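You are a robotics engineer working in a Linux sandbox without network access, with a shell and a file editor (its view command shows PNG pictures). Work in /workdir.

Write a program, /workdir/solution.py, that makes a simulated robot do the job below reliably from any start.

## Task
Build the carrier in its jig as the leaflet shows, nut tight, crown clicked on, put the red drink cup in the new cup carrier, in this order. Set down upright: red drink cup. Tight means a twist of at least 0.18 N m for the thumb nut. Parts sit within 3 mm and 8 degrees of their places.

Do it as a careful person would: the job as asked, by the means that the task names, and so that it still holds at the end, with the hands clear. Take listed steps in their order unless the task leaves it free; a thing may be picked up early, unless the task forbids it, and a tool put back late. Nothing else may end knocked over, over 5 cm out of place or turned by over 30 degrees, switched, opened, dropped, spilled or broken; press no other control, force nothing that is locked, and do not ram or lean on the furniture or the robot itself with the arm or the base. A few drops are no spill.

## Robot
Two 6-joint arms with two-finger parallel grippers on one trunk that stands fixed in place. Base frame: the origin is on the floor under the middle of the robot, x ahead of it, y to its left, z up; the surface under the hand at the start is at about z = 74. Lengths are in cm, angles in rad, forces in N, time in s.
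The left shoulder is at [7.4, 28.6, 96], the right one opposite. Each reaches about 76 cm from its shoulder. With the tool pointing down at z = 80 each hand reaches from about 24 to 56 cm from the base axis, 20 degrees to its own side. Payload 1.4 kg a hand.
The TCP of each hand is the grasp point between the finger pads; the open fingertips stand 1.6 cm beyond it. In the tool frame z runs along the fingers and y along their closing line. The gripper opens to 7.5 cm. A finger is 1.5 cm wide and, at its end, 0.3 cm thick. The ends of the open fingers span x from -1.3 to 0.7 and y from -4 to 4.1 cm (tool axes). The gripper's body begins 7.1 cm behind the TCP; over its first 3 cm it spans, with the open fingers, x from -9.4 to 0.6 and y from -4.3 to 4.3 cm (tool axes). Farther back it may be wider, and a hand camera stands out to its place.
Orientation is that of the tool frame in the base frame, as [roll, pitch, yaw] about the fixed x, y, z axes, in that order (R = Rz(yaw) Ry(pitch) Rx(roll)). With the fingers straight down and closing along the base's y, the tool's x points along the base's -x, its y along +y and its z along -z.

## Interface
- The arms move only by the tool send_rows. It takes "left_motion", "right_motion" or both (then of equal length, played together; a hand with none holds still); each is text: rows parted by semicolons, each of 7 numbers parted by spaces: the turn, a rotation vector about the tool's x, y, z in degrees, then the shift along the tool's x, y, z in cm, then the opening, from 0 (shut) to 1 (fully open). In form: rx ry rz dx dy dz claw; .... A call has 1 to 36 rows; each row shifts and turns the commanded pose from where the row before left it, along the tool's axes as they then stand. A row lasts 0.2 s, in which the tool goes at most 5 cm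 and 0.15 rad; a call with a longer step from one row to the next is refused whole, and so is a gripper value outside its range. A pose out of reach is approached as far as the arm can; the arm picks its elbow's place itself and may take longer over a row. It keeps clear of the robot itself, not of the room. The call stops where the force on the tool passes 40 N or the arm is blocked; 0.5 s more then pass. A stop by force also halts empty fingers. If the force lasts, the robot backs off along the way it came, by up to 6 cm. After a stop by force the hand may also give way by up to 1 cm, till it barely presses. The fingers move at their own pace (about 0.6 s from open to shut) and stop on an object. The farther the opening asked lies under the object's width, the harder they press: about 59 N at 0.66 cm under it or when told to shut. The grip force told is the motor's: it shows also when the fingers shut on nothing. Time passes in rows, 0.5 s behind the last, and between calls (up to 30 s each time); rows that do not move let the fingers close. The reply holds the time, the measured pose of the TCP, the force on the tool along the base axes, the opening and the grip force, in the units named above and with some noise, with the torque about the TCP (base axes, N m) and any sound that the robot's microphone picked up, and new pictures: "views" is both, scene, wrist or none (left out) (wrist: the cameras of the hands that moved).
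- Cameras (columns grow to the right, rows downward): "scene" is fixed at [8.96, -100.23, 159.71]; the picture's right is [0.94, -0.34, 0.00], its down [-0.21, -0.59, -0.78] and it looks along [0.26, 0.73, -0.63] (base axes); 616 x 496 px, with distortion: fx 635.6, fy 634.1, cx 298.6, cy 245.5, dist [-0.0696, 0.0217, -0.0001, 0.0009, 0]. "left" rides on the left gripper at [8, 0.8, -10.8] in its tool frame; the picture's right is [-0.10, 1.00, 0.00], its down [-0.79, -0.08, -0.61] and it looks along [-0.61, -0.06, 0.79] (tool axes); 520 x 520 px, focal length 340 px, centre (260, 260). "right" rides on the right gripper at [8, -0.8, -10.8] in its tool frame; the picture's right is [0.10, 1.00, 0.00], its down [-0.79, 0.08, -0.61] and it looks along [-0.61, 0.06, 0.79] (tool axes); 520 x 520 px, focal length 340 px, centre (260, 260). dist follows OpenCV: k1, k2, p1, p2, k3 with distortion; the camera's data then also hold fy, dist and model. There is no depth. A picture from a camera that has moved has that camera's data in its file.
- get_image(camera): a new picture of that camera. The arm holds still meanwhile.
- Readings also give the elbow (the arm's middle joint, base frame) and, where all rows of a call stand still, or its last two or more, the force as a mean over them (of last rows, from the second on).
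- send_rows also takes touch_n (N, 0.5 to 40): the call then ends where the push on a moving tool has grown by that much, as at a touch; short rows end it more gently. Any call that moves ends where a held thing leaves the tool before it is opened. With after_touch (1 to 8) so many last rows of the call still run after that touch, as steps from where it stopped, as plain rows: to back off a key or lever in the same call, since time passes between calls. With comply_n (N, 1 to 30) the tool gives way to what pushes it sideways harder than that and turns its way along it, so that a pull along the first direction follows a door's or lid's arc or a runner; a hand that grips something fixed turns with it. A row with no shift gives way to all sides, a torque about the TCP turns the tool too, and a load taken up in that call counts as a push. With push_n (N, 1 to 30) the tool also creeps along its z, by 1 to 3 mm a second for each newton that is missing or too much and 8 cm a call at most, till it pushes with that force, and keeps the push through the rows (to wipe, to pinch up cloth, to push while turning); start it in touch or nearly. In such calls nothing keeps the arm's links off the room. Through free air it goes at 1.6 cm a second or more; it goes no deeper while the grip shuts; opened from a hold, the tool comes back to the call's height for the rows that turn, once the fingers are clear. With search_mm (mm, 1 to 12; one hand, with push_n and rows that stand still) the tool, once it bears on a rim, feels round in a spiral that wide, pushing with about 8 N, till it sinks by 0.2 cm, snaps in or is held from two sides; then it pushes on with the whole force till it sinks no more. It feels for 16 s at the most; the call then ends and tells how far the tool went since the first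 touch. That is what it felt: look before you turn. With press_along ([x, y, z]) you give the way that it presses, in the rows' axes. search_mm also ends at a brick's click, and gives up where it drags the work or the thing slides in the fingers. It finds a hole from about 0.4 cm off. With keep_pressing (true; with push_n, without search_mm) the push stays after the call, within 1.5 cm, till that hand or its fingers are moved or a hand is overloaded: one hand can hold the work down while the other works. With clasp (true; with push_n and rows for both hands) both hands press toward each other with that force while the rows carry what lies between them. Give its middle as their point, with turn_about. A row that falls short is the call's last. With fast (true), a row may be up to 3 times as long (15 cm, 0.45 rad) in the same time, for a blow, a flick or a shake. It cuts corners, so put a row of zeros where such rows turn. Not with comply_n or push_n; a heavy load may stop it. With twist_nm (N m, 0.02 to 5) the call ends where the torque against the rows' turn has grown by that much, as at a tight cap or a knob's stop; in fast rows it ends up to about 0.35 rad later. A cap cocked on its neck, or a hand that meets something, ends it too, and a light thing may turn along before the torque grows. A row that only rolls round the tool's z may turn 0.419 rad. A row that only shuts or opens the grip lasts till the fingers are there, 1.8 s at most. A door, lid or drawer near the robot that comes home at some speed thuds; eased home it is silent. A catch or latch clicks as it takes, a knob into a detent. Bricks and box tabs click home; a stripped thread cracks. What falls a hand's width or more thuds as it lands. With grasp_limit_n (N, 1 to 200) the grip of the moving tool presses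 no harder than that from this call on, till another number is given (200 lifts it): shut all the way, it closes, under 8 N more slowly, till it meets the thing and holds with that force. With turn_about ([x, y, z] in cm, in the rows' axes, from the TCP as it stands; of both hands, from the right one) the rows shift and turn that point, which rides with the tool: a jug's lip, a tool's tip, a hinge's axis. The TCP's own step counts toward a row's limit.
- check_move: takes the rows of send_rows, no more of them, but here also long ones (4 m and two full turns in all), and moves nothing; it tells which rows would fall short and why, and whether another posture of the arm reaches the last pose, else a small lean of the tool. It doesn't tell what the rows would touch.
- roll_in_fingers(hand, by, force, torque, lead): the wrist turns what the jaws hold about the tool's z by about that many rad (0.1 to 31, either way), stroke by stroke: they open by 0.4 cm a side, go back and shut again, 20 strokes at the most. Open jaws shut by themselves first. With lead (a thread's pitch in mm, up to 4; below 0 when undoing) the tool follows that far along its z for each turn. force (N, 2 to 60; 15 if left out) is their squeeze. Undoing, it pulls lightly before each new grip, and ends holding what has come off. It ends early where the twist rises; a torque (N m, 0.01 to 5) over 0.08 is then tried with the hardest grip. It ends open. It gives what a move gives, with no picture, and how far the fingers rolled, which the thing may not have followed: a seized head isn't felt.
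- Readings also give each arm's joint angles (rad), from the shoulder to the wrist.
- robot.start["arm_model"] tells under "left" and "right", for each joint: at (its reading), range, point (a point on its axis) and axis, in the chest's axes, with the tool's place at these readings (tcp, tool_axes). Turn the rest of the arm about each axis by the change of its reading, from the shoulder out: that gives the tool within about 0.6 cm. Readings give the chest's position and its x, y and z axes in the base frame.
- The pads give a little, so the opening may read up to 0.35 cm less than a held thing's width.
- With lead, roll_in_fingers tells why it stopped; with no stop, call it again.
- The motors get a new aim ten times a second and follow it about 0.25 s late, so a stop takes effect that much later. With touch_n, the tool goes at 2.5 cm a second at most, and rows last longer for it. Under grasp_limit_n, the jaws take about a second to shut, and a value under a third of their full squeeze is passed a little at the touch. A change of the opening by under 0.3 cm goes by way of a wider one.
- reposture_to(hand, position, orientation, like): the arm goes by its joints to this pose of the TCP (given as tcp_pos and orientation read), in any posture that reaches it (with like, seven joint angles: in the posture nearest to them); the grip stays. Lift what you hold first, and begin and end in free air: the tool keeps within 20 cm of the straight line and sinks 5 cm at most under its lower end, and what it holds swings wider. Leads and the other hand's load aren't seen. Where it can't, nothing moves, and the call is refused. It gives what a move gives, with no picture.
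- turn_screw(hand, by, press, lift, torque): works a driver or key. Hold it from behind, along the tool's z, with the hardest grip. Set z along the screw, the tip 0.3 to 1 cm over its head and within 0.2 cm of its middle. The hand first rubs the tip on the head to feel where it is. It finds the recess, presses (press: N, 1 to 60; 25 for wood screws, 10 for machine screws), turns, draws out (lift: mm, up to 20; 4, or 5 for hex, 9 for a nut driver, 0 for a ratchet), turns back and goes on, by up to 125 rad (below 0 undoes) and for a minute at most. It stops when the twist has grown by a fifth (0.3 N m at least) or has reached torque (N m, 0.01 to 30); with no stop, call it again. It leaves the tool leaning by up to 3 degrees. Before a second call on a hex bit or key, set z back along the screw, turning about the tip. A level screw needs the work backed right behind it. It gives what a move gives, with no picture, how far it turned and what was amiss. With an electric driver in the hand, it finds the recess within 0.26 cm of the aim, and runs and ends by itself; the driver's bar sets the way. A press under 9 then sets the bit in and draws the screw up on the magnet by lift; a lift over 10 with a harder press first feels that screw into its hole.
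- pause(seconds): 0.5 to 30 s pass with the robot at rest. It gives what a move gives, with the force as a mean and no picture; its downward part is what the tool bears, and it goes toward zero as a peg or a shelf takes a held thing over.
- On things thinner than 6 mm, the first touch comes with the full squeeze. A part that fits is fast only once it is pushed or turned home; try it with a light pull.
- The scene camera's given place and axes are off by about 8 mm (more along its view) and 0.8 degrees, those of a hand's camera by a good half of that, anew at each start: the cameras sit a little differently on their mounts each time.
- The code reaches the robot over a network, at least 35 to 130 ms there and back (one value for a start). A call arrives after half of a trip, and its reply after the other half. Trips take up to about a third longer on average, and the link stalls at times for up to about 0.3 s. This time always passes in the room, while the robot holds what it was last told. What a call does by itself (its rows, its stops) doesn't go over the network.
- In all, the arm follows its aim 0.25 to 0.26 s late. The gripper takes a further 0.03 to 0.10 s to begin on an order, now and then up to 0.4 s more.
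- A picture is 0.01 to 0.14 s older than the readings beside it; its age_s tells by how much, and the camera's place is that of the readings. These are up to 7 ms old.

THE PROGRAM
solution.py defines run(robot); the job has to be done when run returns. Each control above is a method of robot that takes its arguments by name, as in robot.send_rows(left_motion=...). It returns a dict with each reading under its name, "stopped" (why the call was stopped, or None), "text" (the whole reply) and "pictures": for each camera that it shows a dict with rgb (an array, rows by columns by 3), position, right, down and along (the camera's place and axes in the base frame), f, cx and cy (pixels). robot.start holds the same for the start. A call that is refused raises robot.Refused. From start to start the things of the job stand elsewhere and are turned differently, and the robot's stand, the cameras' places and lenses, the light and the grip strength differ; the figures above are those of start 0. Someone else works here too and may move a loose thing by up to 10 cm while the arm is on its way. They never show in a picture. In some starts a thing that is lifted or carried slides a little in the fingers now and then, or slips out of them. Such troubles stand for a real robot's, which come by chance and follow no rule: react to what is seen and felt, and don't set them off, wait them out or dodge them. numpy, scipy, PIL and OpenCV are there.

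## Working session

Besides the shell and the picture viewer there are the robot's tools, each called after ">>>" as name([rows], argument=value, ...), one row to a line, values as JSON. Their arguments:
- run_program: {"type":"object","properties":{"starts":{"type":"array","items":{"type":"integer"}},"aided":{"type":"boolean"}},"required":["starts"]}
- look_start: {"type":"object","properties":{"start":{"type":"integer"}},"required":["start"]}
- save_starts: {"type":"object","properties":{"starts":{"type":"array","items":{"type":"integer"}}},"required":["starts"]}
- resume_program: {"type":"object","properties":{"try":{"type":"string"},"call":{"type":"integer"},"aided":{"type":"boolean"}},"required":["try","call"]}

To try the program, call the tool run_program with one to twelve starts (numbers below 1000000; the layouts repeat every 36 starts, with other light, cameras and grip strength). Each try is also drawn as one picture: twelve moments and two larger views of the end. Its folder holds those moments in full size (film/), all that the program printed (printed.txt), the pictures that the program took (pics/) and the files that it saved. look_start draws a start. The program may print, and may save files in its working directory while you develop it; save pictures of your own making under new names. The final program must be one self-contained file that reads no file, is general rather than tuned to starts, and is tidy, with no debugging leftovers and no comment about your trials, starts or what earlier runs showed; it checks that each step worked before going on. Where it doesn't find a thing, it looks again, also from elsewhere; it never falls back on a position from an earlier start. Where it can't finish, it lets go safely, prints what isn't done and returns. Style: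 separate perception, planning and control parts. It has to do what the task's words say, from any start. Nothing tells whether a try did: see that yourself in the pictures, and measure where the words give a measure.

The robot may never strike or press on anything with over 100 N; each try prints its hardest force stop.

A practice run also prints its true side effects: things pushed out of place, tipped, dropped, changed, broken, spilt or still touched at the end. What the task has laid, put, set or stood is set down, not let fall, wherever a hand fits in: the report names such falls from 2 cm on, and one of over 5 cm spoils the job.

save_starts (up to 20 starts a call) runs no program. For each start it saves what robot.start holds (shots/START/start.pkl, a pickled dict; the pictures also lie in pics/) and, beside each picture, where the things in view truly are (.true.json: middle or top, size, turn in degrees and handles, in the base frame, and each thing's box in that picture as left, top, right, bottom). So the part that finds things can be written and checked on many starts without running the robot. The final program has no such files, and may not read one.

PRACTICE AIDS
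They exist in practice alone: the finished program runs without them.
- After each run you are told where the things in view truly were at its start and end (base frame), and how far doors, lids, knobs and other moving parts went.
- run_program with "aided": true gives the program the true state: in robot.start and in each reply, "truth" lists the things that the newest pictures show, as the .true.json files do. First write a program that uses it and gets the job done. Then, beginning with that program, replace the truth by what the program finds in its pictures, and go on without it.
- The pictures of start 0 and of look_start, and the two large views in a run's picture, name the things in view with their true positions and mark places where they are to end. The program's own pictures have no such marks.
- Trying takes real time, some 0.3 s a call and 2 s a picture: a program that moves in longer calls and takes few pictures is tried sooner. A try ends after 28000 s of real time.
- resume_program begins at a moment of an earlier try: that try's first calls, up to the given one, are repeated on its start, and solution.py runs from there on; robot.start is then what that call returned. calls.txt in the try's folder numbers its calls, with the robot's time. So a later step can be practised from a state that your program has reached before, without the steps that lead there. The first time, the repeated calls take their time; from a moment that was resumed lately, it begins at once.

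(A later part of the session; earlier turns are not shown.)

```bash
cd /workdir; cat src/50_plan.py
```

```text
# ======================================================================================
# Planning: grips, free paths and places to look from
# ======================================================================================

TIP = np.array([0.05, 0.0, 1.7])


@dataclass
class Grip:
    """tool is the tool's pose in the part's frame; the widths are the part's and the fingers' beside it."""
    tool: np.ndarray
    width: float
    approach: float
    release: float
    cost: float = 0.0


def make_grip(point, yaw, pitch, roll, *widths, cost=0.0):
    """The fingertips meet at point; roll leans the closing line."""
    turn = rot(yaw * DEG * Z) @ rot(roll * DEG * X) @ pointing(0, pitch * DEG)
    point = rot(yaw * DEG * Z) @ point
    return Grip(pose(point - turn @ TIP, turn), *widths, cost + (pitch / 22) ** 2 + (pitch < 0) * 0.3)


def grips(kind, pitches=range(-27, 39, 5)):
    """All the ways to hold a part. Round parts get one heading here, as any other is alike."""
    pitches, sides = (-45, -49) if kind == "cup" else pitches, (-1, 1)
    table = {
        "sole": [((0, 0, 0.7), yaw, 0, *((1.55, 3.6, 2.6) if yaw % 180 else (2.15, 4.2, 3.2))) for yaw in (0, 90, -90)],
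        "ballast": [((0, 0, 0.05), yaw, 0, 5.2, 7.0, 6.2) for yaw in (90, -90)],
        "magnet": [((0, 0, 1.0), 0, 0, 1.6, 3.4, 2.0)],
        "shell": [((0, 5.16 * side, 2.65), 0, 0, 0.4, 2.0, 1.4) for side in sides],
        "washer": [((0, 0, -0.3), 0, 0, 3.2, 5.0, 4.0)],
        "nut": [((0, 0, 0.35), 0, 0, 2.6, 4.4, 3.4)],
        "crown": [((0, 3.6 * side, 2.75), 0, -19 * side, 0.9, 2.6, 2.0) for side in sides],
        "cup": [((-1.0, 0, 3.0), 0, 0, 6.45, FULL_OPENING, FULL_OPENING)],
    }
    return [make_grip(np.array(point), yaw, pitch, roll, *widths)
            for point, yaw, roll, *widths in table[kind] for pitch in pitches]


def slant(tools):
    """The level way that a hand draws back for each cm it rises. One that reaches in under a rim goes along its fingers."""
    return (tools[..., :3, 2] / tools[..., 2, 2:3] - Z) * ramp(tools[..., 2, :1], 0.58, 0.66)


def gripper_points(hand, width):
    """Points on the fingers, the gripper's body and the camera, in tool axes."""
    points = []
    for z in (1.7, 1.2, 0.7, 0.2, -0.4, -1.0, -1.8, -2.7, -3.8, -5.0):
        back = np.interp(z, (-5, -2.7, 0.25, 1.7), (-6.3, -4.4, -1.96, -0.57))
        thick = np.interp(z, (-5, -1, 1.7), (2.4, 0.78, 0.32))
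        for x in np.linspace(back, 0.5, 3 + int(-back / 1.2)):
            points += [(x, side * (width / 2 + y), z) for side in (-1, 1) for y in (0, thick)]
    points += itertools.product((-9.4, -6, -3, 0.6), (-4.6, -1.5, 1.5, 4.6), (-7.1, -10))
    return np.vstack([points, camera_mount(hand)[:3, 3] + list(itertools.product((-2, 2), repeat=3))])


@dataclass
class Move:
    """One way to carry a part: who holds it how, and how its frame is spun about its axis at both ends."""
    hand: str
    grip: Grip
    lift_spin: float
    set_spin: float
    cost: float


class Planner:
    RISE = 6.0
    LEANS = np.array([43, 36, 25, 0, -20, -29, -35]) * DEG
    YAWS = np.arange(-180, 180, 20) * DEG

    def __init__(self, estimate):
        self.estimate, self.margin = estimate, 0.3

    def clearance(self, points, ignore=(), table=True):
        """How far these points (base frame) stay from the table and all resting things."""
        points = points.reshape(-1, 3)
        least = points[:, 2].min() - TABLE if table else 9.0
        for shape, place in [(t.shape, t.pose) for t in self.estimate.known() if not t.holder and t not in ignore]:
            near = points[(points[:, 2] < place[2, 3] + shape.height + 4.5)
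                          & (np.hypot(*(points[:, :2] - place[:2, 3]).T) < 1.45 * shape.radius + 4)]
            if len(near):
                local = apply(inverse(place), near)
                least = min(least, *(-solid.depth(local).max() for solid in shape.solids))
        return least

    def room(self, hand, joints):
        """The angle left to the joints' limits or, at 10 cm a radian, to the robot's body."""
        kinematics = self.estimate.kinematics[hand]
        body = np.nan_to_num(kinematics.body_gap(kinematics.forward(joints)) - self.margin)
        return np.minimum(kinematics.room(joints), body / 10)

    def strain(self, hand, tools):
        """How awkward tool poses are for an arm; infinite where it cannot take them."""
        joints = self.estimate.readings(hand, tools)
        room = self.room(hand, joints)
        stretch = np.maximum(1.0 - joints[..., 2], 0)
        eyes = (tools @ camera_mount(hand))[..., :3, 3]
        blind = behind_deck(eyes, (tools @ pose(TIP))[..., :3, 3] - eyes, 1.0)
        cost = 5 * stretch ** 2 + 0.25 * joints[..., 5] ** 2 + 2 * (joints[..., 4] - np.pi / 2) ** 2 + blind
        return np.where(room > 0.05, cost + 0.05 / (abs(room) + 0.02), np.inf)

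    def easiest(self, hand, tools, thing, width, need, extra=0.0):
        """Of a stack of tool poses, the cost and the index of the easiest one to come down on; thing is no obstacle."""
        costs = self.strain(hand, tools) + extra
        ways = Z + slant(tools)
        costs += 0.15 * sum(self.strain(hand, shifted(tools, self.RISE * way)) for way in (0.5 * Z, ways))
        points, best = gripper_points(hand, width), (np.inf, 0)
        for i in np.argsort(costs):
            if costs[i] >= best[0]:
                break
            swept = apply(tools[i], points) + np.array([0, 0.8, 2])[:, None, None] * ways[i]
            room = self.clearance(swept[swept[..., 2] > swept[0, :, 2].min() + 0.3], [thing])
            if room > need:
                best = min(best, (costs[i] + 6 * max(0.5 - room, 0), i))
        return best

    def spins(self, thing, lifting):
        """The turns about its axis that leave a thing as it is. The washer's ledge leaves room on two sides only."""
        board = self.estimate["crown board"].latest
        on_ledge = thing.name == "washer" and lifting and thing.pose[2, 3] > TABLE + 0.9
        if on_ledge and board is not None and gap(thing.pose, board) < 13:
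            return heading(board) - heading(thing.pose) + np.array([0, -12, 12, -24, 24, 180, 168, 192]) * DEG
        return np.arange(0, 2 * np.pi - 1e-6, thing.shape.period or 10 * DEG)

    def moves(self, thing, start, goal):
        """The ways to carry a thing from start to goal in one grip, best first.

        To keep the cup level on its way, the wrist stays rolled to one side."""
        found, lifts, sets, level = [], self.spins(thing, True), self.spins(thing, False), lean(start) < 15 * DEG
        starts, goals = (np.array([spun(place, spin) for spin in spins]) for place, spins in ((start, lifts), (goal, sets)))
        for hand, grip, side in itertools.product(HANDS, grips(thing.kind), (1, -1) if thing.name == "cup" else (0,)):
            ends = starts @ grip.tool, goals @ grip.tool
            barred = [np.where(side * self.estimate.readings(hand, tools)[:, 5] < 0, np.inf, 0) for tools in ends]
            cost, first = self.easiest(hand, ends[0], thing if level else None, grip.approach, 0.1, barred[0])
            if cost < np.inf:
                more, last = self.easiest(hand, ends[1], thing, grip.release, 0.0, barred[1])
                if more < np.inf:
                    found.append(Move(hand, grip, lifts[first], sets[last], 0.5 * cost + more + grip.cost))
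        return sorted(found, key=lambda move: move.cost)

    def any_grips(self, thing):
        """The ways to take up a thing that leans or is hemmed in, however it is then held; the easiest first."""
        if thing.toppled:
            found = [Move(hand, grip, 0.0, 0.0, cost) for cost, hand, grip in self.toppled_grips(thing, range(-75, 91, 15))]
        else:
            spins, found = self.spins(thing, True), []
            starts = np.array([spun(thing.pose, spin) for spin in spins])
            for hand, grip in itertools.product(HANDS, grips(thing.kind, range(-47, 64, 5))):
                cost, first = self.easiest(hand, starts @ grip.tool, None, grip.approach, 0.0)
                found.append(Move(hand, grip, spins[first], 0.0, cost + grip.cost))
        return sorted((move for move in found if move.cost < np.inf), key=lambda move: move.cost)

    def free_spots(self, thing, near, count):
        """Some points of the bare table, between its edge and the leaflet; the roomiest and nearest first."""
        spots, chosen, reach, middle = [], [], thing.shape.radius + 1.0, self.estimate["jig"].latest[0, 3]
        patch = disc(reach, 0.8) + 0.6 * Z
        for x, y in itertools.product(np.arange(max(25, middle - APRON + 6), middle + 3, 2.0), np.arange(-44, 45, 2.0)):
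            room = self.clearance(patch + (x, y, TABLE), [thing], table=False)
            if room > 0.5:
                spots.append((np.hypot(x - near[0], y - near[1]) + 4 * max(3 - room, 0), x, y))
        for _, x, y in sorted(spots):
            if len(chosen) < count and all(np.hypot(x - other[0], y - other[1]) > 5 for other in chosen):
                chosen.append(np.array([x, y, TABLE]))
        return chosen

    def relay(self, thing, goal):
        """A move to a place on the table from which another grip or hand takes the thing to its goal."""
        options = []
        for spot in self.free_spots(thing, (36, goal[1, 3] / 2 + thing.pose[1, 3] / 4), 10):
            for turn in (heading(thing.pose), heading(goal))[:2 if thing.shape.period else 1]:
                place = pose(spot, rot(turn * Z))
                first = len(options) < 3 and gap(place, thing.pose) > 3 and self.moves(thing, thing.pose, place)
                second = first and self.moves(thing, place, goal)
                if second:
                    costs = first[0].cost, second[0].cost
                    options.append((max(costs), sum(costs), first[0], place))
        return min(options, key=lambda option: option[0])[1:] if options else (np.inf, None, None)

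    def landings(self, thing, held, axes, spots):
        """Tool poses that put a held thing on the table: at each spot, with the given axes turned to each heading."""
        points = apply(pose(turn=axes) @ held, thing.shape.points)
        foot = np.r_[points.mean(0)[:2], points[:, 2].min()]
        return np.array([pose(spot, rot(yaw * Z)) @ pose(-foot, axes) for spot in spots for yaw in self.YAWS])

    def aside(self, thing):
        """A tool pose that sets a held thing down on the table, as level as can be; None if there is none."""
        tool, place = self.estimate.tool(thing.holder), self.estimate.place(thing)
        spots, opening = self.free_spots(thing, place[:2, 3], 8), 2 * thing.shape.radius * (thing.shape.radius < 4.5) + 2
        for share in (1, 0.5, 0) if spots else ():
            axes = rot(share * np.cross(place[:3, 2], Z)) @ tool[:3, :3]
            tools = self.landings(thing, thing.pose, axes, spots)
            far = 0.1 * np.linalg.norm(tools[:, :2, 3] - tool[:2, 3], axis=1) + (1 - tools[:, :3, 1] @ tool[:3, 1])
            cost, best = self.easiest(thing.holder, tools, thing, opening, 0.0, far)
            if cost < np.inf:
                return tools[best]
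        return None

    def leaning(self, thing, place, pitch, turn=0.0):
        """Tool poses, leaning by pitch, that take a toppled part across its waist or, at a quarter turn, end to end."""
        waist = apply(place, (thing.shape.height / 2 if turn else thing.shape.waist) * Z)
        foot = apply(place, thing.shape.points)[:, 2].min()
        along, tools = np.arctan2(place[1, 2], place[0, 2]) + turn, []
        for yaw in (along, along + np.pi) if abs(place[2, 2]) < 0.96 else self.YAWS:
            axes = pointing(yaw, pitch)
            tip = waist + 0.55 * axes[:, 2]
            tip[2] = max(tip[2], foot + 0.08 + 0.55 * abs(np.sin(pitch)))
            tools.append(pose(tip - axes @ TIP, axes))
        return np.array(tools)

    def toppled_grips(self, thing, turns=(0, 90)):
        """The grips that fit round a toppled part: (cost, hand, grip). Fingers that shut on it askew turn it square."""
        for hand, pitch, turn in itertools.product(HANDS, self.LEANS, turns if abs(thing.pose[2, 2]) < 0.3 else (0,)):
            tools = self.leaning(thing, thing.pose, pitch, turn * DEG)
            sizes, shares = (2 * thing.shape.radius, thing.shape.height), np.abs([np.cos(turn * DEG), np.sin(turn * DEG)])
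            width, span = sizes[shares.argmax()], shares @ sizes
            for group in tools[:, None] if len(tools) == 2 else [tools]:
                for spare in (1.6, 0.8):
                    cost, best = self.easiest(hand, group, thing, span + spare, 0.06 * spare)
                    if cost < np.inf:
                        grip = Grip(inverse(thing.pose) @ group[best], width, span + spare, width + 1.6)
                        yield cost + 3 * (1.6 - spare), hand, grip
                        break

    def tumble(self, thing):
        """A move that turns a toppled part toward upright by leaning the hand, and the tool's pose to let go at.

        One such move turns it by a quarter at most: from upside down onto its side, or from there upright.
        Where that cannot be, it brings the part to a roomier place."""
        options = []
        for (cost, hand, grip), last in itertools.product(self.toppled_grips(thing), self.LEANS):
            tilt = lean(pose(turn=pointing(0, last)) @ inverse(grip.tool)) / DEG
            tilt = min(tilt, 180 - tilt) if thing.shape.reversible else tilt
            left = tilt / 6 if tilt < 25 else 12 + abs(tilt - 90) / 6 if 70 < tilt < 108 else 30 if tilt > 170 else np.inf
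            options.append((0.3 * cost + left, hand, grip, last, 70 < tilt < 108))
        spots, best = self.free_spots(thing, (thing.pose[:2, 3] + (34, 0)) / 2, 8), (np.inf, None, None)
        for cost, hand, grip, last, lying in sorted(options, key=lambda option: option[0]):
            if cost >= best[0] or not spots:
                break
            held = inverse(grip.tool)
            tools = self.landings(thing, held, pointing(0, last), spots)
            afterwards = self.raising(thing, tools @ held) if lying else 0.0
            more, index = self.easiest(hand, tools, thing, grip.release, 0.1, afterwards)
            if cost + 0.3 * more < best[0]:
                best = cost + 0.3 * more, Move(hand, grip, 0, 0, cost), tools[index]
        return best[1:]

    def raising(self, thing, places):
        """How awkward it would be to begin standing a part up that lies at each of these places."""
        tools = np.array([[self.leaning(thing, place, pitch * DEG)[side] for place in places]
                          for pitch, side in ((36, 1), (-35, 0))])
        return np.min([self.strain(hand, stack) for hand in HANDS for stack in tools], axis=0)

    def stroke(self, place, height, busy):
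        """A move that turns the fingertips clockwise about the vertical over a place, if as easy with the busy hand."""
        found = []
        for hand, pitch, half in itertools.product(HANDS, range(0, 31, 2), (50 * DEG, 35 * DEG)):
            grip = make_grip(height * Z, 0, pitch, 0, 2.6, 4.2, 4.2)
            outward = np.arctan2(*(place[:3, 3] - self.estimate.kinematics[hand].base)[1::-1])
            tools = np.array([pose(place[:3, 3] + rise * Z, rot((outward + share * half) * Z)) @ grip.tool
                              for rise in (0, 3) for share in (-1, 0, 1)])
            cost = self.strain(hand, tools).mean() + (pitch / 10) ** 2 - half + 0.4 * (hand != busy)
            found.append(Move(hand, grip, outward + half, outward - half, cost))
        return min(found, key=lambda move: move.cost)

    def view(self, hand, point, distance, pitches=range(0, 36, 5), headings=(0, -20, 20, -45, 45)):
        """A tool pose whose camera has the point in the free part of its picture; None if there is none."""
        base = self.estimate.kinematics[hand].base
        outward, options = np.arctan2(*(point - base)[1::-1]), []
        for pitch, turn, far in itertools.product(pitches, headings, (1, 1.15, 1.35)):
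            axes = pointing(outward + turn * DEG, pitch * DEG)
            eye = point - far * distance * axes @ [-np.sin(15 * DEG), 0, np.cos(15 * DEG)]
            tool = pose(eye - axes @ camera_mount(hand)[:3, 3], axes)
            options.append((0.4 * self.strain(hand, tool) + (pitch / 20) ** 2 + (turn / 45) ** 2 + 5 * (far - 1), tool))
        for cost, tool in sorted(options, key=lambda option: option[0]):
            if cost < np.inf and self.clearance(apply(tool, gripper_points(hand, FULL_OPENING))) > 2.5:
                return tool
        return None

    def line(self, hand, start, goal, step=1.0):
        """Joint readings along the straight way between two tool poses."""
        twist = twist_between(start, goal)
        count = int(max(np.linalg.norm(twist[3:]), 25 * np.linalg.norm(twist[:3])) / step) + 1
        return self.estimate.readings(hand, np.array([nudged(start, twist * (i + 1) / count) for i in range(count)]))

    def across(self, hand, first, last, load):
        """Joint readings from one tool pose to another: by the joints, but with no dip and no tipping of the load."""
        estimate = self.estimate
        ends = estimate.readings(hand, np.array([first, last]))
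        shares = np.linspace(0, 1, int(np.ptp(ends, axis=0).max() / 0.025) + 2)[:, None]
        plain = ends[0] + shares * (ends[1] - ends[0])
        tools = estimate.tool(hand, plain)
        if load:
            axes = unit((first @ load.pose)[:3, 2] * (1 - shares) + (last @ load.pose)[:3, 2] * shares)
            for tool, axis in zip(tools, axes):
                tool[:3, :3] = rot(np.cross((tool @ load.pose)[:3, 2], axis)) @ tool[:3, :3]
        tools[:, 2, 3] = np.maximum(tools[:, 2, 3], first[2, 3] + shares[:, 0] * (last[2, 3] - first[2, 3]))
        level = estimate.readings(hand, tools)
        for share in (1, 0.5, 0):
            joints = plain + share * np.nan_to_num(level - plain)
            if (self.room(hand, joints) > -0.02).all() and abs(np.diff(joints, axis=0)).max() < 0.12:
                return joints
        return None

    def route(self, hand, goal, width):
        """Joint readings along a free way to a tool pose: up, across and down. None if there is none.

        The arm sags on its way and things may have been moved, so all but short hops go high over everything."""
        estimate = self.estimate
        start, body, load = estimate.tool(hand), gripper_points(hand, width), estimate.load(hand)
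        if load:
            body = np.vstack([body, apply(load.pose, load.shape.points)])
        if self.room(hand, estimate.readings(hand, goal)) < -0.02:
            return None
        floors = [apply(end, body)[:, 2].min() for end in (start, goal)]
        cramped = min(1.5, *(0.8 * self.clearance(apply(end, body)) for end in (start, goal)))
        cup, best = load is not None and load.name == "cup", (-np.inf, None)
        if gap(start, goal) < 6:
            wanted, levels = cramped, (0, 3.5, 5, 6.5, 8, 10, 12, 15)
        else:
            wanted, levels = 2.5 + 1.5 * cup, (8 if load else 10, 10, 12, 15, 6.5, 5, 0)
        for level in levels:
            ends = [self.raised(hand, end, TABLE + level - floor) for end, floor in zip((start, goal), floors)]
            across = self.across(hand, *ends, load)
            if across is None:
                continue
            tools = estimate.tool(hand, across)
            if cup and max(map(lean, tools @ load.pose)) > 16 * DEG:
                continue
            room = self.clearance(apply(tools[::2], body))
            path = np.vstack([self.line(hand, start, ends[0]), across, self.line(hand, ends[1], goal)])
            if np.isfinite(path).all() and room > best[0] + 0.05:
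                best = room, path
            if best[0] >= wanted - 1e-3:
                break
        log("   route", round(best[0], 1), wanted, level)  #D
        return best[1] if best[0] > min(0.3, cramped) - 1e-3 else None

    def drawn_back(self, hand, tool, rise):
        """The tool drawn off what it has let go, by up to rise. From under a rim it goes flatter than its fingers point."""
        for share, flat in ((1, 0.6), (1, 0.3), (0.7, 0.6), (1, 0), (0.7, 0), (0.4, 0)):
            back = shifted(tool, share * rise * (Z + slant(tool) - flat * min(np.linalg.norm(slant(tool)), 1) * Z))
            if self.room(hand, self.estimate.readings(hand, back)) > 0.02:
                return back
        return self.raised(hand, tool, rise)

    def raised(self, hand, tool, rise):
        """The tool lifted by up to rise, drawn in or out where the arm needs that."""
        inward = unit((self.estimate.kinematics[hand].base - tool[:3, 3]) * [1, 1, 0])
        for share, draw in itertools.product((1, 0.7, 0.4), (0, 0.4, 0.8, -0.4, -0.8)):
            higher = shifted(tool, share * max(rise, 0) * (Z + draw * inward))
            if self.room(hand, self.estimate.readings(hand, higher)) > 0.02:
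                return higher
        return tool
```

```bash
cd /workdir; cat src/60_arm.py; cat src/20_parts.py
```

```text
# ======================================================================================
# Control: one soft arm
# ======================================================================================

class Trouble(Exception):
    """A step did not work as planned."""


class Arm:
    """Drives an arm by its joints. Friction makes each joint stop short of its aim, so the aim leads by that lag."""

    LAG = np.array([0.35, 1.35, 0.9, 1.35, 0.95, 0.8]) * DEG
    MOST_LAG = np.array([1.1, 3.4, 2.7, 3.3, 2.4, 2.1]) * DEG
    STIFFNESS = np.array([80, 80, 80, 10, 10, 10.0])

    def __init__(self, robot, estimate, planner, hand):
        self.robot, self.estimate, self.planner, self.hand = robot, estimate, planner, hand
        self.kinematics = estimate.kinematics[hand]
        self.aim, self.bearing, self.sure, self.played = self.kinematics.zero, np.zeros(6), False, 0
        self.lag = self.bare_lag = {1: self.LAG.copy(), -1: self.LAG.copy()}
        self.opening, self.snaps = FULL_OPENING, 0
        self.note(robot.start)

    @property
    def joints(self):
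        return self.estimate.joints[self.hand]

    @property
    def tool(self):
        return self.estimate.tool(self.hand)

    def note(self, reply):
        self.reply = reply
        self.snaps += any(sound in str(reply.get("heard")) for sound in ("snap", "click"))
        self.width, self.force = reply[f"{self.hand}_width"], np.array(reply[f"{self.hand}_force"])
        self.torque = np.array(reply[f"{self.hand}_torque"])
        self.estimate.moved(self.hand, np.array(reply[f"{self.hand}_joint angles"])[Kinematics.JOINTS])

    def call(self, control, **arguments):
        """Use one of the robot's controls. Where that is cut short, the robot's aim is no longer known."""
        try:
            self.note(getattr(self.robot, control)(**arguments))
            why = self.reply["stopped"] or self.shortfall()
        except self.robot.Refused as refusal:
            why = str(refusal)
        if why:
            self.aim, self.bearing, self.sure = self.joints, np.zeros(6), False
            self.planner.margin += 0.4 * ("robot's body" in why)
            raise Trouble(why)

    def shortfall(self):
        """What the robot tells of rows that it could not reach, unless they were only off by a slight turn."""
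        told = " ".join(str(text) for key, text in self.reply.items() if "out of reach" in key)
        misses = np.array(re.findall(r"short by ([\d.]+) cm and ([\d.]+) rad", told), float)
        self.sure = self.sure and not told
        return None if len(misses) and (misses < (0.15, 0.08)).all() else told

    def send(self, aims, openings=None, **options):
        """Play joint aims, one a row."""
        openings = [self.opening] * len(aims) if openings is None else openings
        rows, last = [], self.kinematics.forward(self.aim)
        for aim, opening in zip(aims, openings):
            aim = np.clip(aim, self.kinematics.low + [0, 0, 0.27, 0, 0, 0] + 0.004, self.kinematics.high - 0.004)
            twist = twist_between(last, self.kinematics.forward(aim))
            count = int(max(np.linalg.norm(twist[:3]) / 0.125, np.linalg.norm(twist[3:]) / 4.1)) + 1
            for share in np.arange(1, count + 1) / count:
                tool = self.kinematics.forward(self.aim + share * (aim - self.aim))
                step, last = inverse(last) @ tool, tool
                numbers = [*rotvec(step) / DEG, *step[:3, 3], np.clip(opening / FULL_OPENING, 0, 1)]
                rows.append(" ".join(f"{number:.5f}" for number in numbers))
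            self.aim, self.opening = aim, opening
        self.played += len(rows)
        for first in range(0, len(rows), 36):
            self.call("send_rows", **{f"{self.hand}_motion": ";".join(rows[first:first + 36])}, **options)

    def anchor(self):
        """Make the robot's aim known again, by sending it to where the arm is. Only in free air."""
        self.aim = np.clip(self.joints, self.kinematics.low + 0.02, self.kinematics.high - 0.02)
        tool = self.kinematics.forward(self.aim)
        self.call("reposture_to", hand=self.hand, position=tool[:3, 3].tolist(), like=np.insert(self.aim, 2, 0).tolist(),
                  orientation=Rotation.from_matrix(tool[:3, :3]).as_euler("xyz").tolist())
        self.sure, self.played = True, 0

    def lead(self, path, least=0.1 * DEG):
        """The aims that draw the joints along a path, and the way that each joint last goes."""
        at, aim, way, aims = self.joints.copy(), self.aim - self.bearing, np.zeros(6), []
        for joints in path:
            for sign in (1, -1):
                going = sign * (joints - at) > least
                aim[going], at[going], way[going] = (joints + sign * self.lag[sign])[going], joints[going], sign
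            aims.append(aim.copy())
        return aims, way

    def spring(self, joints, press):
        """How far beyond the springy joints to aim, so that the fingertips bear down with this force."""
        tip = apply(self.kinematics.forward(joints), TIP)
        return -press * self.kinematics.jacobian(joints, tip)[5] / 100 / self.STIFFNESS

    def follow(self, path, hold=0, learn=True, press=0.0):
        """Go along joint readings, one a row. The hand bears down by press until its next move."""
        if not np.isfinite(path).all():
            raise Trouble("a pose is out of reach")
        before = self.joints
        aims, way = self.lead(path)
        if press:
            aims = [aim + self.spring(joints, press) for aim, joints in zip(aims, path)]
        self.bearing = self.spring(path[-1], press)
        self.send(aims + aims[-1:] * hold)
        if learn:
            for sign in (1, -1):
                seen = np.clip(sign * (self.aim - self.joints), -0.6 * DEG, self.MOST_LAG)
                moved = (way == sign) & (abs(self.joints - before) > 0.2 * DEG)
                self.lag[sign][moved] += 0.6 * (seen - self.lag[sign])[moved]
                stuck = (way == sign) & ~moved
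                self.lag[sign][stuck] = np.minimum(self.lag[sign] + 0.08 * DEG, self.MOST_LAG)[stuck]

    def paced(self, path, speed):
        """The path thinned out to rows of about speed cm, with a gentle start and end."""
        path = np.vstack([self.joints, path])
        tools = [self.kinematics.forward(joints) for joints in path]
        twists = np.array([twist_between(a, b) for a, b in zip(tools, tools[1:])])
        lengths = np.maximum(np.linalg.norm(twists[:, 3:], axis=1), 28 * np.linalg.norm(twists[:, :3], axis=1)) + 1e-6
        ways = unit(twists[:, 3:])
        corners = np.r_[0, (ways[1:] * ways[:-1]).sum(1) < 0.7] * (lengths > 0.1)
        along = np.r_[0, np.cumsum(lengths + 0.8 * speed * corners)]
        phase = np.linspace(0, 1, int(1.25 * along[-1] / speed) + 3)[1:]
        marks = along[-1] * (phase - 0.25 * np.sin(2 * np.pi * phase) / (2 * np.pi))
        return np.array([np.interp(marks, along, column) for column in path.T]).T

    def travel(self, goal, speed=3.0):
        """Go to a tool pose over whatever lies between. Over many rows the robot's aim strays from the one reckoned here."""
        if not self.sure or (self.played > 250 and not self.estimate.load(self.hand)):
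            self.anchor()
        path = self.planner.route(self.hand, goal, max(self.width, self.opening))
        if path is None:
            raise Trouble("there is no free way")
        self.follow(self.paced(path, speed), hold=1)

    def slide(self, goal, speed=1.0, learn=True):
        """Go straight to a tool pose."""
        path = self.planner.line(self.hand, self.tool, goal, 0.5)
        if not np.isfinite(path).all():
            raise Trouble("a pose is out of reach")
        self.follow(self.paced(path, speed), hold=2, learn=learn)

    def step(self, goal, learn=True):
        self.follow(self.estimate.readings(self.hand, goal)[None], hold=2, learn=learn)

    def miss(self, goal, point):
        """From where the goal has a point of the tool to where that point is."""
        return apply(self.tool, point) - apply(goal, point)

    def creep(self, goal, point, tolerance, tries=3):
        """Come down on a pose in short steps, so that no joint turns back, until a point of the tool is on its mark."""
        for attempt in range(tries):
            for rise in (0.9, 0.6, 0.35, 0.15, 0.0)[attempt == 0:]:
                self.step(shifted(goal, rise * Z))
            log("   creep", self.miss(goal, point) * 10)  #D
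            if np.linalg.norm(self.miss(goal, point)[:2]) < tolerance:
                return

    def touch_down(self, goal):
        """Go down through a pose until something bears the tool or its load. False if nothing does, down to the table."""
        self.slide(shifted(goal, 0.3 * Z), speed=0.6)
        for depth in np.arange(0.1, apply(goal, TIP)[2] - TABLE + 1.8, 0.25):
            self.step(shifted(goal, -depth * Z), learn=False)
            if self.miss(goal, TIP)[2] + depth > 0.6:
                return True
        return False

    def relax(self):
        """Go slack where the arm is, so that it does not spring when the fingers move."""
        self.bearing = np.zeros(6)
        self.send([self.joints] * 2)

    def grip(self, opening, force=200):
        if self.bearing.any():
            self.relax()
        self.send([self.aim], [opening], grasp_limit_n=force)

    def grasp(self, thing):
        """Shut the fingers on a thing; lightly on the cup, whose thin wall would dent."""
        self.bare_lag = {sign: lag.copy() for sign, lag in self.lag.items()}
        self.grip(0, 12 if thing.name == "cup" else 200)

    def let_go(self, thing, opening):
        """Open the fingers. The cup's weight, which bends the wrist, is first left to what it stands on."""
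        if thing.name == "cup":
            self.relax()
            self.lag = self.bare_lag
        self.grip(opening)

    def push(self, force):
        """Bear down on the fingertips with this much more force."""
        more = self.spring(self.joints, force)
        self.send([self.aim + share * more for share in (0.25, 0.5, 0.75, 1, 1, 1)])

    def picture(self):
        self.send([self.aim], views="wrist")
        return Picture(self.reply["pictures"][self.hand], self.hand, self.width)


class Winder:
    """Turns the thumb nut with the fingertips of one hand. A spin tells how the hand is turned about the stud."""

    def __init__(self, arm, nut, move):
        self.arm, self.nut, self.grip, self.idle = arm, nut, move.grip, []

    def goal(self, spin, rise=0.0):
        return pose(self.nut.pose[:3, 3] + rise * Z, rot(spin * Z)) @ self.grip.tool

    def take(self, spin, force):
        """Centre the open fingers on the nut and shut them."""
        for tolerance in (0.18, 0.18, 0.4, 0.4):
            if np.linalg.norm(self.arm.miss(self.goal(spin), TIP)) > tolerance:
                self.arm.step(self.goal(spin))
        log("  take", self.arm.miss(self.goal(spin), TIP) * 10)  #D
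        self.arm.grip(0, force)
        if abs(self.arm.width - self.grip.width) > 0.5:
            raise Trouble("the fingers missed the nut")

    def turn(self, first, last, press):
        """Turn while bearing down. Tells the twist against the turn at its end, over what the nut's free run takes."""
        arm, spins = self.arm, np.linspace(first, last, int(abs(first - last) / (7 * DEG)) + 2)
        spins = spins[1:] if arm.bearing.any() else np.r_[first, spins]
        path = arm.estimate.readings(arm.hand, np.array([self.goal(spin, -0.1) for spin in spins]))
        arm.follow(path, hold=1, learn=False, press=press)
        log("  twist", last / DEG, arm.torque[2], (arm.aim - arm.joints)[5] / DEG, arm.width, arm.force, arm.miss(self.goal(last), TIP) * 10)  #D
        return np.sign(first - last) * arm.torque[2] - (np.median(self.idle) if len(self.idle) > 2 else 0.08)

    def run(self, first, last, press):
        """A quick stroke of the free nut."""
        twist = self.turn(first, last, press)
        self.idle.append(self.arm.torque[2])
        return twist

    def wind(self, first, last, press, limit):
        """A stroke in short steps, which ends where the twist reaches a limit. Tells the twist."""
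        way, spin, twist, loaded = np.sign(last - first), first, 0.0, 0.0
        while way * (last - spin) > 0 and loaded < 25 * DEG and twist < limit:
            step = 8 * DEG if twist < 0.07 else max((limit - twist) / 8, 1.5 * DEG)
            loaded += step * (twist >= 0.15)
            twist, spin = self.turn(spin, spin + way * step, press), spin + way * step
        return twist


# ======================================================================================
# What the parts and the gripper look like, and where the parts belong
# ======================================================================================

TABLE = 74.0
APRON = 20.5  # from the table's front edge to the middle of the jig


class Outline:
    """A convex level contour: points on it, their outward normals, and bounding lines."""

    def __init__(self, points, normals, at, radius=None, corners=()):
        self.points, self.normals, self.at, self.radius = points + at, normals, np.array(at, float), radius
        self.corners = corners
        angles = np.arange(24) * 15 * DEG
        self.sides = np.c_[np.cos(angles), np.sin(angles)]
        self.reach = (self.points @ self.sides.T).max(0)


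def circle(radius, at=(0, 0)):
    count = int(np.clip(radius * 20, 20, 72))
    angles = (np.arange(count) + 0.5) * 2 * np.pi / count
    normals = np.c_[np.cos(angles), np.sin(angles)]
    return Outline(radius * normals, normals, at, radius)


def box(length, width, at=(0, 0), corner=0.0):
    points, normals = [], []
    for normal, half, side in (((1, 0), length / 2, width), ((0, 1), width / 2, length)):
        count = int(np.clip(side * 4, 3, 22))
        along = ((np.arange(count) + 0.5) / count - 0.5) * (side - 2 * corner)
        row = half * np.array(normal) + along[:, None] * normal[::-1]
        points += [row, -row]
        normals += [np.tile(normal, (count, 1)), -np.tile(normal, (count, 1))]
    corners = [] if corner else [np.array(signs) * (length, width) / 2 for signs in itertools.product((-1, 1), repeat=2)]
    return Outline(np.vstack(points), np.vstack(normals).astype(float), at, corners=corners)


def cut_circle(radius, width):
    """A circle with two flats that face along x."""
    arcs, flats = circle(radius), box(width, 2 * np.sqrt(radius ** 2 - width ** 2 / 4))
    on_arc, on_flat = abs(arcs.points[:, 0]) < width / 2, flats.normals[:, 0] != 0
    return Outline(np.vstack([arcs.points[on_arc], flats.points[on_flat]]),
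                   np.vstack([arcs.normals[on_arc], flats.normals[on_flat]]), (0, 0))


@dataclass
class Solid:
    """An outline drawn up from one height to another, growing by flare on the way.

    tone tells how its inside differs from what surrounds it in a picture."""
    outline: Outline
    bottom: float
    top: float
    tone: str = None
    holes: tuple = ()
    flare: float = 0.0
    creases: bool = True
    weight: float = 1.0
    clear: bool = False

    def __post_init__(self):
        slope = self.flare / (self.top - self.bottom)
        sides = np.c_[self.outline.sides, np.full(len(self.outline.sides), -slope)]
        self.slope = slope
        self.normals = np.vstack([sides, Z, -Z])
        self.offsets = np.r_[self.outline.reach - slope * self.bottom, self.top, -self.bottom]

    def depth(self, points):
        """How far points lie inside it (below zero: outside)."""
        depth = (self.offsets - points @ self.normals.T).min(-1)
        for hole in self.holes:
            depth = np.minimum(depth, -(hole.offsets - points @ hole.normals.T)[..., :-2].min(-1)
                               + 9 * (points[..., 2] < hole.bottom - 1e-3))
        return depth

    def span(self, points, rays, margin):
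        """Where the lines from points along rays enter and leave it."""
        left, rate = self.offsets + margin - points @ self.normals.T, rays @ self.normals.T
        at = left / np.where(abs(rate) < 1e-9, 1e-9, rate)
        return np.where(rate < 0, at, 0).max(1), np.where(rate >= 0, at, 1e3).min(1)

    def hides(self, points, eye):
        rays = unit(eye - points)
        enter, leave = self.span(points, rays, -0.05)
        length = leave - enter
        for hole in self.holes:
            hole_enter, hole_leave = hole.span(points, rays, 0.03)
            length -= np.maximum(np.minimum(leave, hole_leave) - np.maximum(enter, hole_enter), 0)
        return length > 0.03

    def contours(self, eye):
        """Its edges as seen from eye: (points, tangents, outward directions, tone, weight)."""
        outline, found = self.outline, []
        for z, up in ((self.bottom, -1), (self.top, 1)):
            points, tangents, side = self.rim(z)
            cap_shows, side_shows = (eye[2] - z) * up > 0, ((eye - points) * side).sum(1) > 0
            profile, crease = side_shows != cap_shows, side_shows & cap_shows & self.creases
            out = side + up * Z
            found.append((points[profile], tangents[profile], out[profile], self.tone, 1.0))
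            found.append((points[crease], tangents[crease], out[crease], "any", 0.4))
            for hole in self.holes:
                if cap_shows and hole.bottom <= z <= hole.top and hole.tone:
                    points, tangents, side = hole.rim(z)
                    keep = np.ones(len(points), bool)
                    for other in self.holes:
                        keep &= (other is hole) | (other.depth(points - up * 0.2 * Z) < -0.05)
                    found.append((points[keep], tangents[keep], side[keep], hole.tone, -0.7))
        count = int(np.clip((self.top - self.bottom) * 3.5, 0, 10))
        rises = (np.arange(count) + 0.5) / max(count, 1) * (self.top - self.bottom)
        for corner in outline.corners:
            faces = np.sign(corner) * (eye[:2] - outline.at - corner) > 0
            if faces[0] != faces[1]:
                points = np.r_[outline.at + corner, self.bottom] + rises[:, None] * Z
                out = np.r_[np.sign(corner), 0]
                found.append((points, np.tile(Z, (count, 1)), np.tile(out, (count, 1)), self.tone, 1.0))
        if outline.radius:
            toward = eye[:2] - outline.at
            cosine = (outline.radius + self.slope * (eye[2] - self.bottom)) / max(np.hypot(*toward), 1e-6)
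            for sign in (-1, 1) if abs(cosine) < 0.97 else ():
                out = rot((np.arctan2(toward[1], toward[0]) + sign * np.arccos(cosine)) * Z) @ X
                tangent = Z + self.slope * out
                points = np.r_[outline.at, self.bottom] + outline.radius * out + rises[:, None] * tangent
                found.append((points, np.tile(tangent, (count, 1)), np.tile(out, (count, 1)), self.tone, 1.0))
        return [(*contour[:4], contour[4] * self.weight) for contour in found if self.tone]

    def rim(self, z):
        outline, count = self.outline, len(self.outline.points)
        points = np.c_[outline.points + outline.normals * self.slope * (z - self.bottom), np.full(count, z)]
        tangents = np.c_[-outline.normals[:, 1], outline.normals[:, 0], np.zeros(count)]
        return points, tangents, np.c_[outline.normals, np.full(count, -self.slope)]


@dataclass
class Shape:
    """A part, with its origin in the middle of its underside. Turned by period it looks the same.

    One that may topple has a waist: the height at which it is held across. Reversible, it has no top side.
    swivel tells how readily it turns in the fingers."""
    solids: list
    radius: float
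    height: float
    period: float = 0.0
    colour: str = None
    waist: float = None
    reversible: bool = False
    swivel: float = 1.0

    def __post_init__(self):
        self.points = np.vstack([solid.rim(z)[0][::3] for solid in self.solids for z in (solid.bottom, solid.top)])

    def turns(self, step):
        """The headings at which it looks different, so far apart along its rim."""
        return np.arange(-self.period / 2, self.period / 2, step / self.radius) if self.period else [0.0]

    @property
    def flat(self):
        """The jig and the boards, on which other things lie."""
        return self.radius > 7


SHAPES = {
    "jig": Shape([Solid(box(15.02, 15.02, corner=1.0), 0.15, 1.5, "blue", (
        Solid(circle(5.2), 1.2, 1.5, "dark"), Solid(box(2.4, 1.05, (6.3, 0)), 1.2, 1.5)))],
        7.5, 1.5, np.pi / 2, "blue"),
    "sole board": Shape([Solid(box(24, 26, corner=0.8), 0, 1.2, "dark", creases=False)], 13, 1.2, np.pi),
    "crown board": Shape([Solid(box(24, 15, corner=0.8), 0, 1.2, "dark", creases=False)], 10, 1.2, np.pi),
    "sole": Shape([Solid(circle(5.03), 0.15, 0.4, "brown"),
                   Solid(box(1.57, 2.16), 0.4, 2.63, "any", weight=0.6),
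                   Solid(circle(0.4), 2.65, 5.0, "any", creases=False),
                   Solid(box(0.7, 0.8, (5.35, 0)), 0.2, 0.4, "any", creases=False, weight=0.7),
                   Solid(box(0.96, 0.8, (6.15, 0)), 0.2, 2.33, "any", weight=0.6)], 5.0, 5.1, 2 * np.pi, "brown"),
    "ballast": Shape([Solid(cut_circle(4.32, 5.22), 0.05, 0.95, "any", (
        Solid(circle(0.855, (0, 2.62)), 0, 1.0, "any"), Solid(circle(0.855, (0, -2.62)), 0, 1.0, "any"),
        Solid(box(1.74, 2.34), 0, 1.0, "any")))], 4.3, 1.0, np.pi),
    "magnet": Shape([Solid(circle(0.79), 0.1, 1.91, "red", creases=False)], 0.8, 2.0, 0, "red", 1.0, True),
    "shell": Shape([Solid(circle(5.355), 0.1, 4.0, "light", (
        Solid(circle(4.96), 2.5, 4.0, "any"), Solid(circle(4.96), 0, 2.25))),
        Solid(circle(4.96), 2.25, 2.54, "none", (Solid(circle(0.44), 2.25, 2.54, "dark"),), creases=False)], 5.36, 4.0),
    "washer": Shape([Solid(circle(1.6), 0.06, 0.34, "green", (Solid(circle(0.47), 0, 0.4, "any"),), creases=False)],
                    1.6, 0.4, colour="green"),
    "nut": Shape([Solid(circle(0.79), 0, 0.58, "any", (Solid(circle(0.46), 0, 0.5, "any"),), weight=0.8),
                  Solid(circle(1.365), 0.58, 1.56, "gold", (Solid(circle(0.44), 0.6, 1.6, "any"),), creases=False)],
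                 1.35, 1.6, 0, "gold", 1.05),
    "crown": Shape([Solid(circle(4.89), 0.1, 1.42, "light"),
                    Solid(circle(4.13), 1.42, 3.6, "any", (Solid(circle(3.0), 2.6, 3.6, "any", flare=0.78),), flare=-0.1),
                    Solid(circle(3.0), 2.4, 2.6, "any", creases=False, weight=0.6)], 4.89, 3.6),
    "cup": Shape([Solid(circle(2.85), 0.25, 6.0, "dark", flare=0.47, creases=False),
                  Solid(circle(4.13), 8.09, 8.15, "dark", (Solid(circle(3.6), 8, 9),), creases=False, weight=0.7),
                  Solid(circle(3.5), 6.0, 8.1, None, (Solid(circle(3.4), 6.0, 8.1, flare=0.25),), flare=0.35, clear=True)],
                 3.85, 8.2, colour="drink", swivel=0.15),
}
DRINK_LEVEL, DRINK_RADIUS = 6.0, 3.25


@dataclass
class Seat:
    """Where a part belongs on its base, and heights over that: it is free of all from clear on, meets its guide at
    entry, is caught in it below caught, is let go at rest, and is put in below home. play is its room to the sides."""
    base: str
    offset: tuple
    clear: float
    entry: float
    caught: float
    rest: float
    home: float
    play: float


SEATS = {
    "sole": Seat("jig", (0, 0, 1.2), 0.8, 0.3, 0.19, -0.3, 0.22, 0.2),
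    "ballast": Seat("sole", (0, 0, 0.4), 4.7, 2.25, 1.85, -0.2, 0.35, 0.075),
    "magnet 1": Seat("ballast", (0, 2.61, 0), 1.0, 1.0, 0.82, -0.1, 0.5, 0.05),
    "magnet 2": Seat("ballast", (0, -2.61, 0), 1.0, 1.0, 0.82, -0.1, 0.5, 0.05),
    "shell": Seat("sole", (0, 0, 0.4), 4.7, 2.45, 2.05, -0.2, 0.3, 0.04),
    "washer": Seat("shell", (0, 0, 2.5), 2.2, 2.2, 1.8, 0.4, 0.5, 0.05),
    "nut": Seat("shell", (0, 0, 3.0), 1.7, 1.7, 1.3, 0.6, 1.2, 0.05),
    "crown": Seat("shell", (0, 0, 2.6), 2.1, 1.4, 1.0, -0.1, 0.6, 0.09),
    "cup": Seat("crown", (0, 0, 2.6), 1.0, 0.9, 0.7, 0.0, 0.6, 0.4),
}


def seat_height(name):
    return seat_height(SEATS[name].base) + SEATS[name].offset[2] if name in SEATS else TABLE


# The right hand's camera and the contours of its fingers, in tool axes; the left hand is its mirror image.
# A contour runs from the finger's outer base over its tip to its inner base; y counts from the pad.
CAMERA = pose((7.97, -0.78, -10.77), Rotation.from_matrix(np.array(
    [[0.0975, 0.9952, 0.0], [-0.7869, 0.0772, -0.6122], [-0.6093, 0.0596, 0.7907]]).T).as_matrix())
FINGERS = np.array([
    [(0.57, -2.31, -4.89), (0.54, -0.71, -0.99), (0.43, -0.26, 1.95), (0.46, 0.04, 1.75),
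     (-0.57, 0.04, 1.75), (-1.96, 0.01, 0.42), (-4.43, -0.13, -2.67)],
    [(0.61, 2.51, -5.24), (0.57, 0.80, -1.0), (0.41, 0.41, 1.99), (0.48, 0.06, 1.71),
     (-0.56, 0.05, 1.68), (-1.96, 0.05, 0.07), (-4.34, 0.19, -2.75)]])
FULL_OPENING = 7.5


def camera_mount(hand):
    return CAMERA if hand == "right" else np.diag([1, -1, 1, 1]) @ CAMERA @ np.diag([-1, 1, 1, 1])


def finger_contours(hand, width):
    contours = FINGERS + np.array([-1, 1])[:, None, None] * width / 2 * Y
    return contours if hand == "right" else contours * [1, -1, 1]
```

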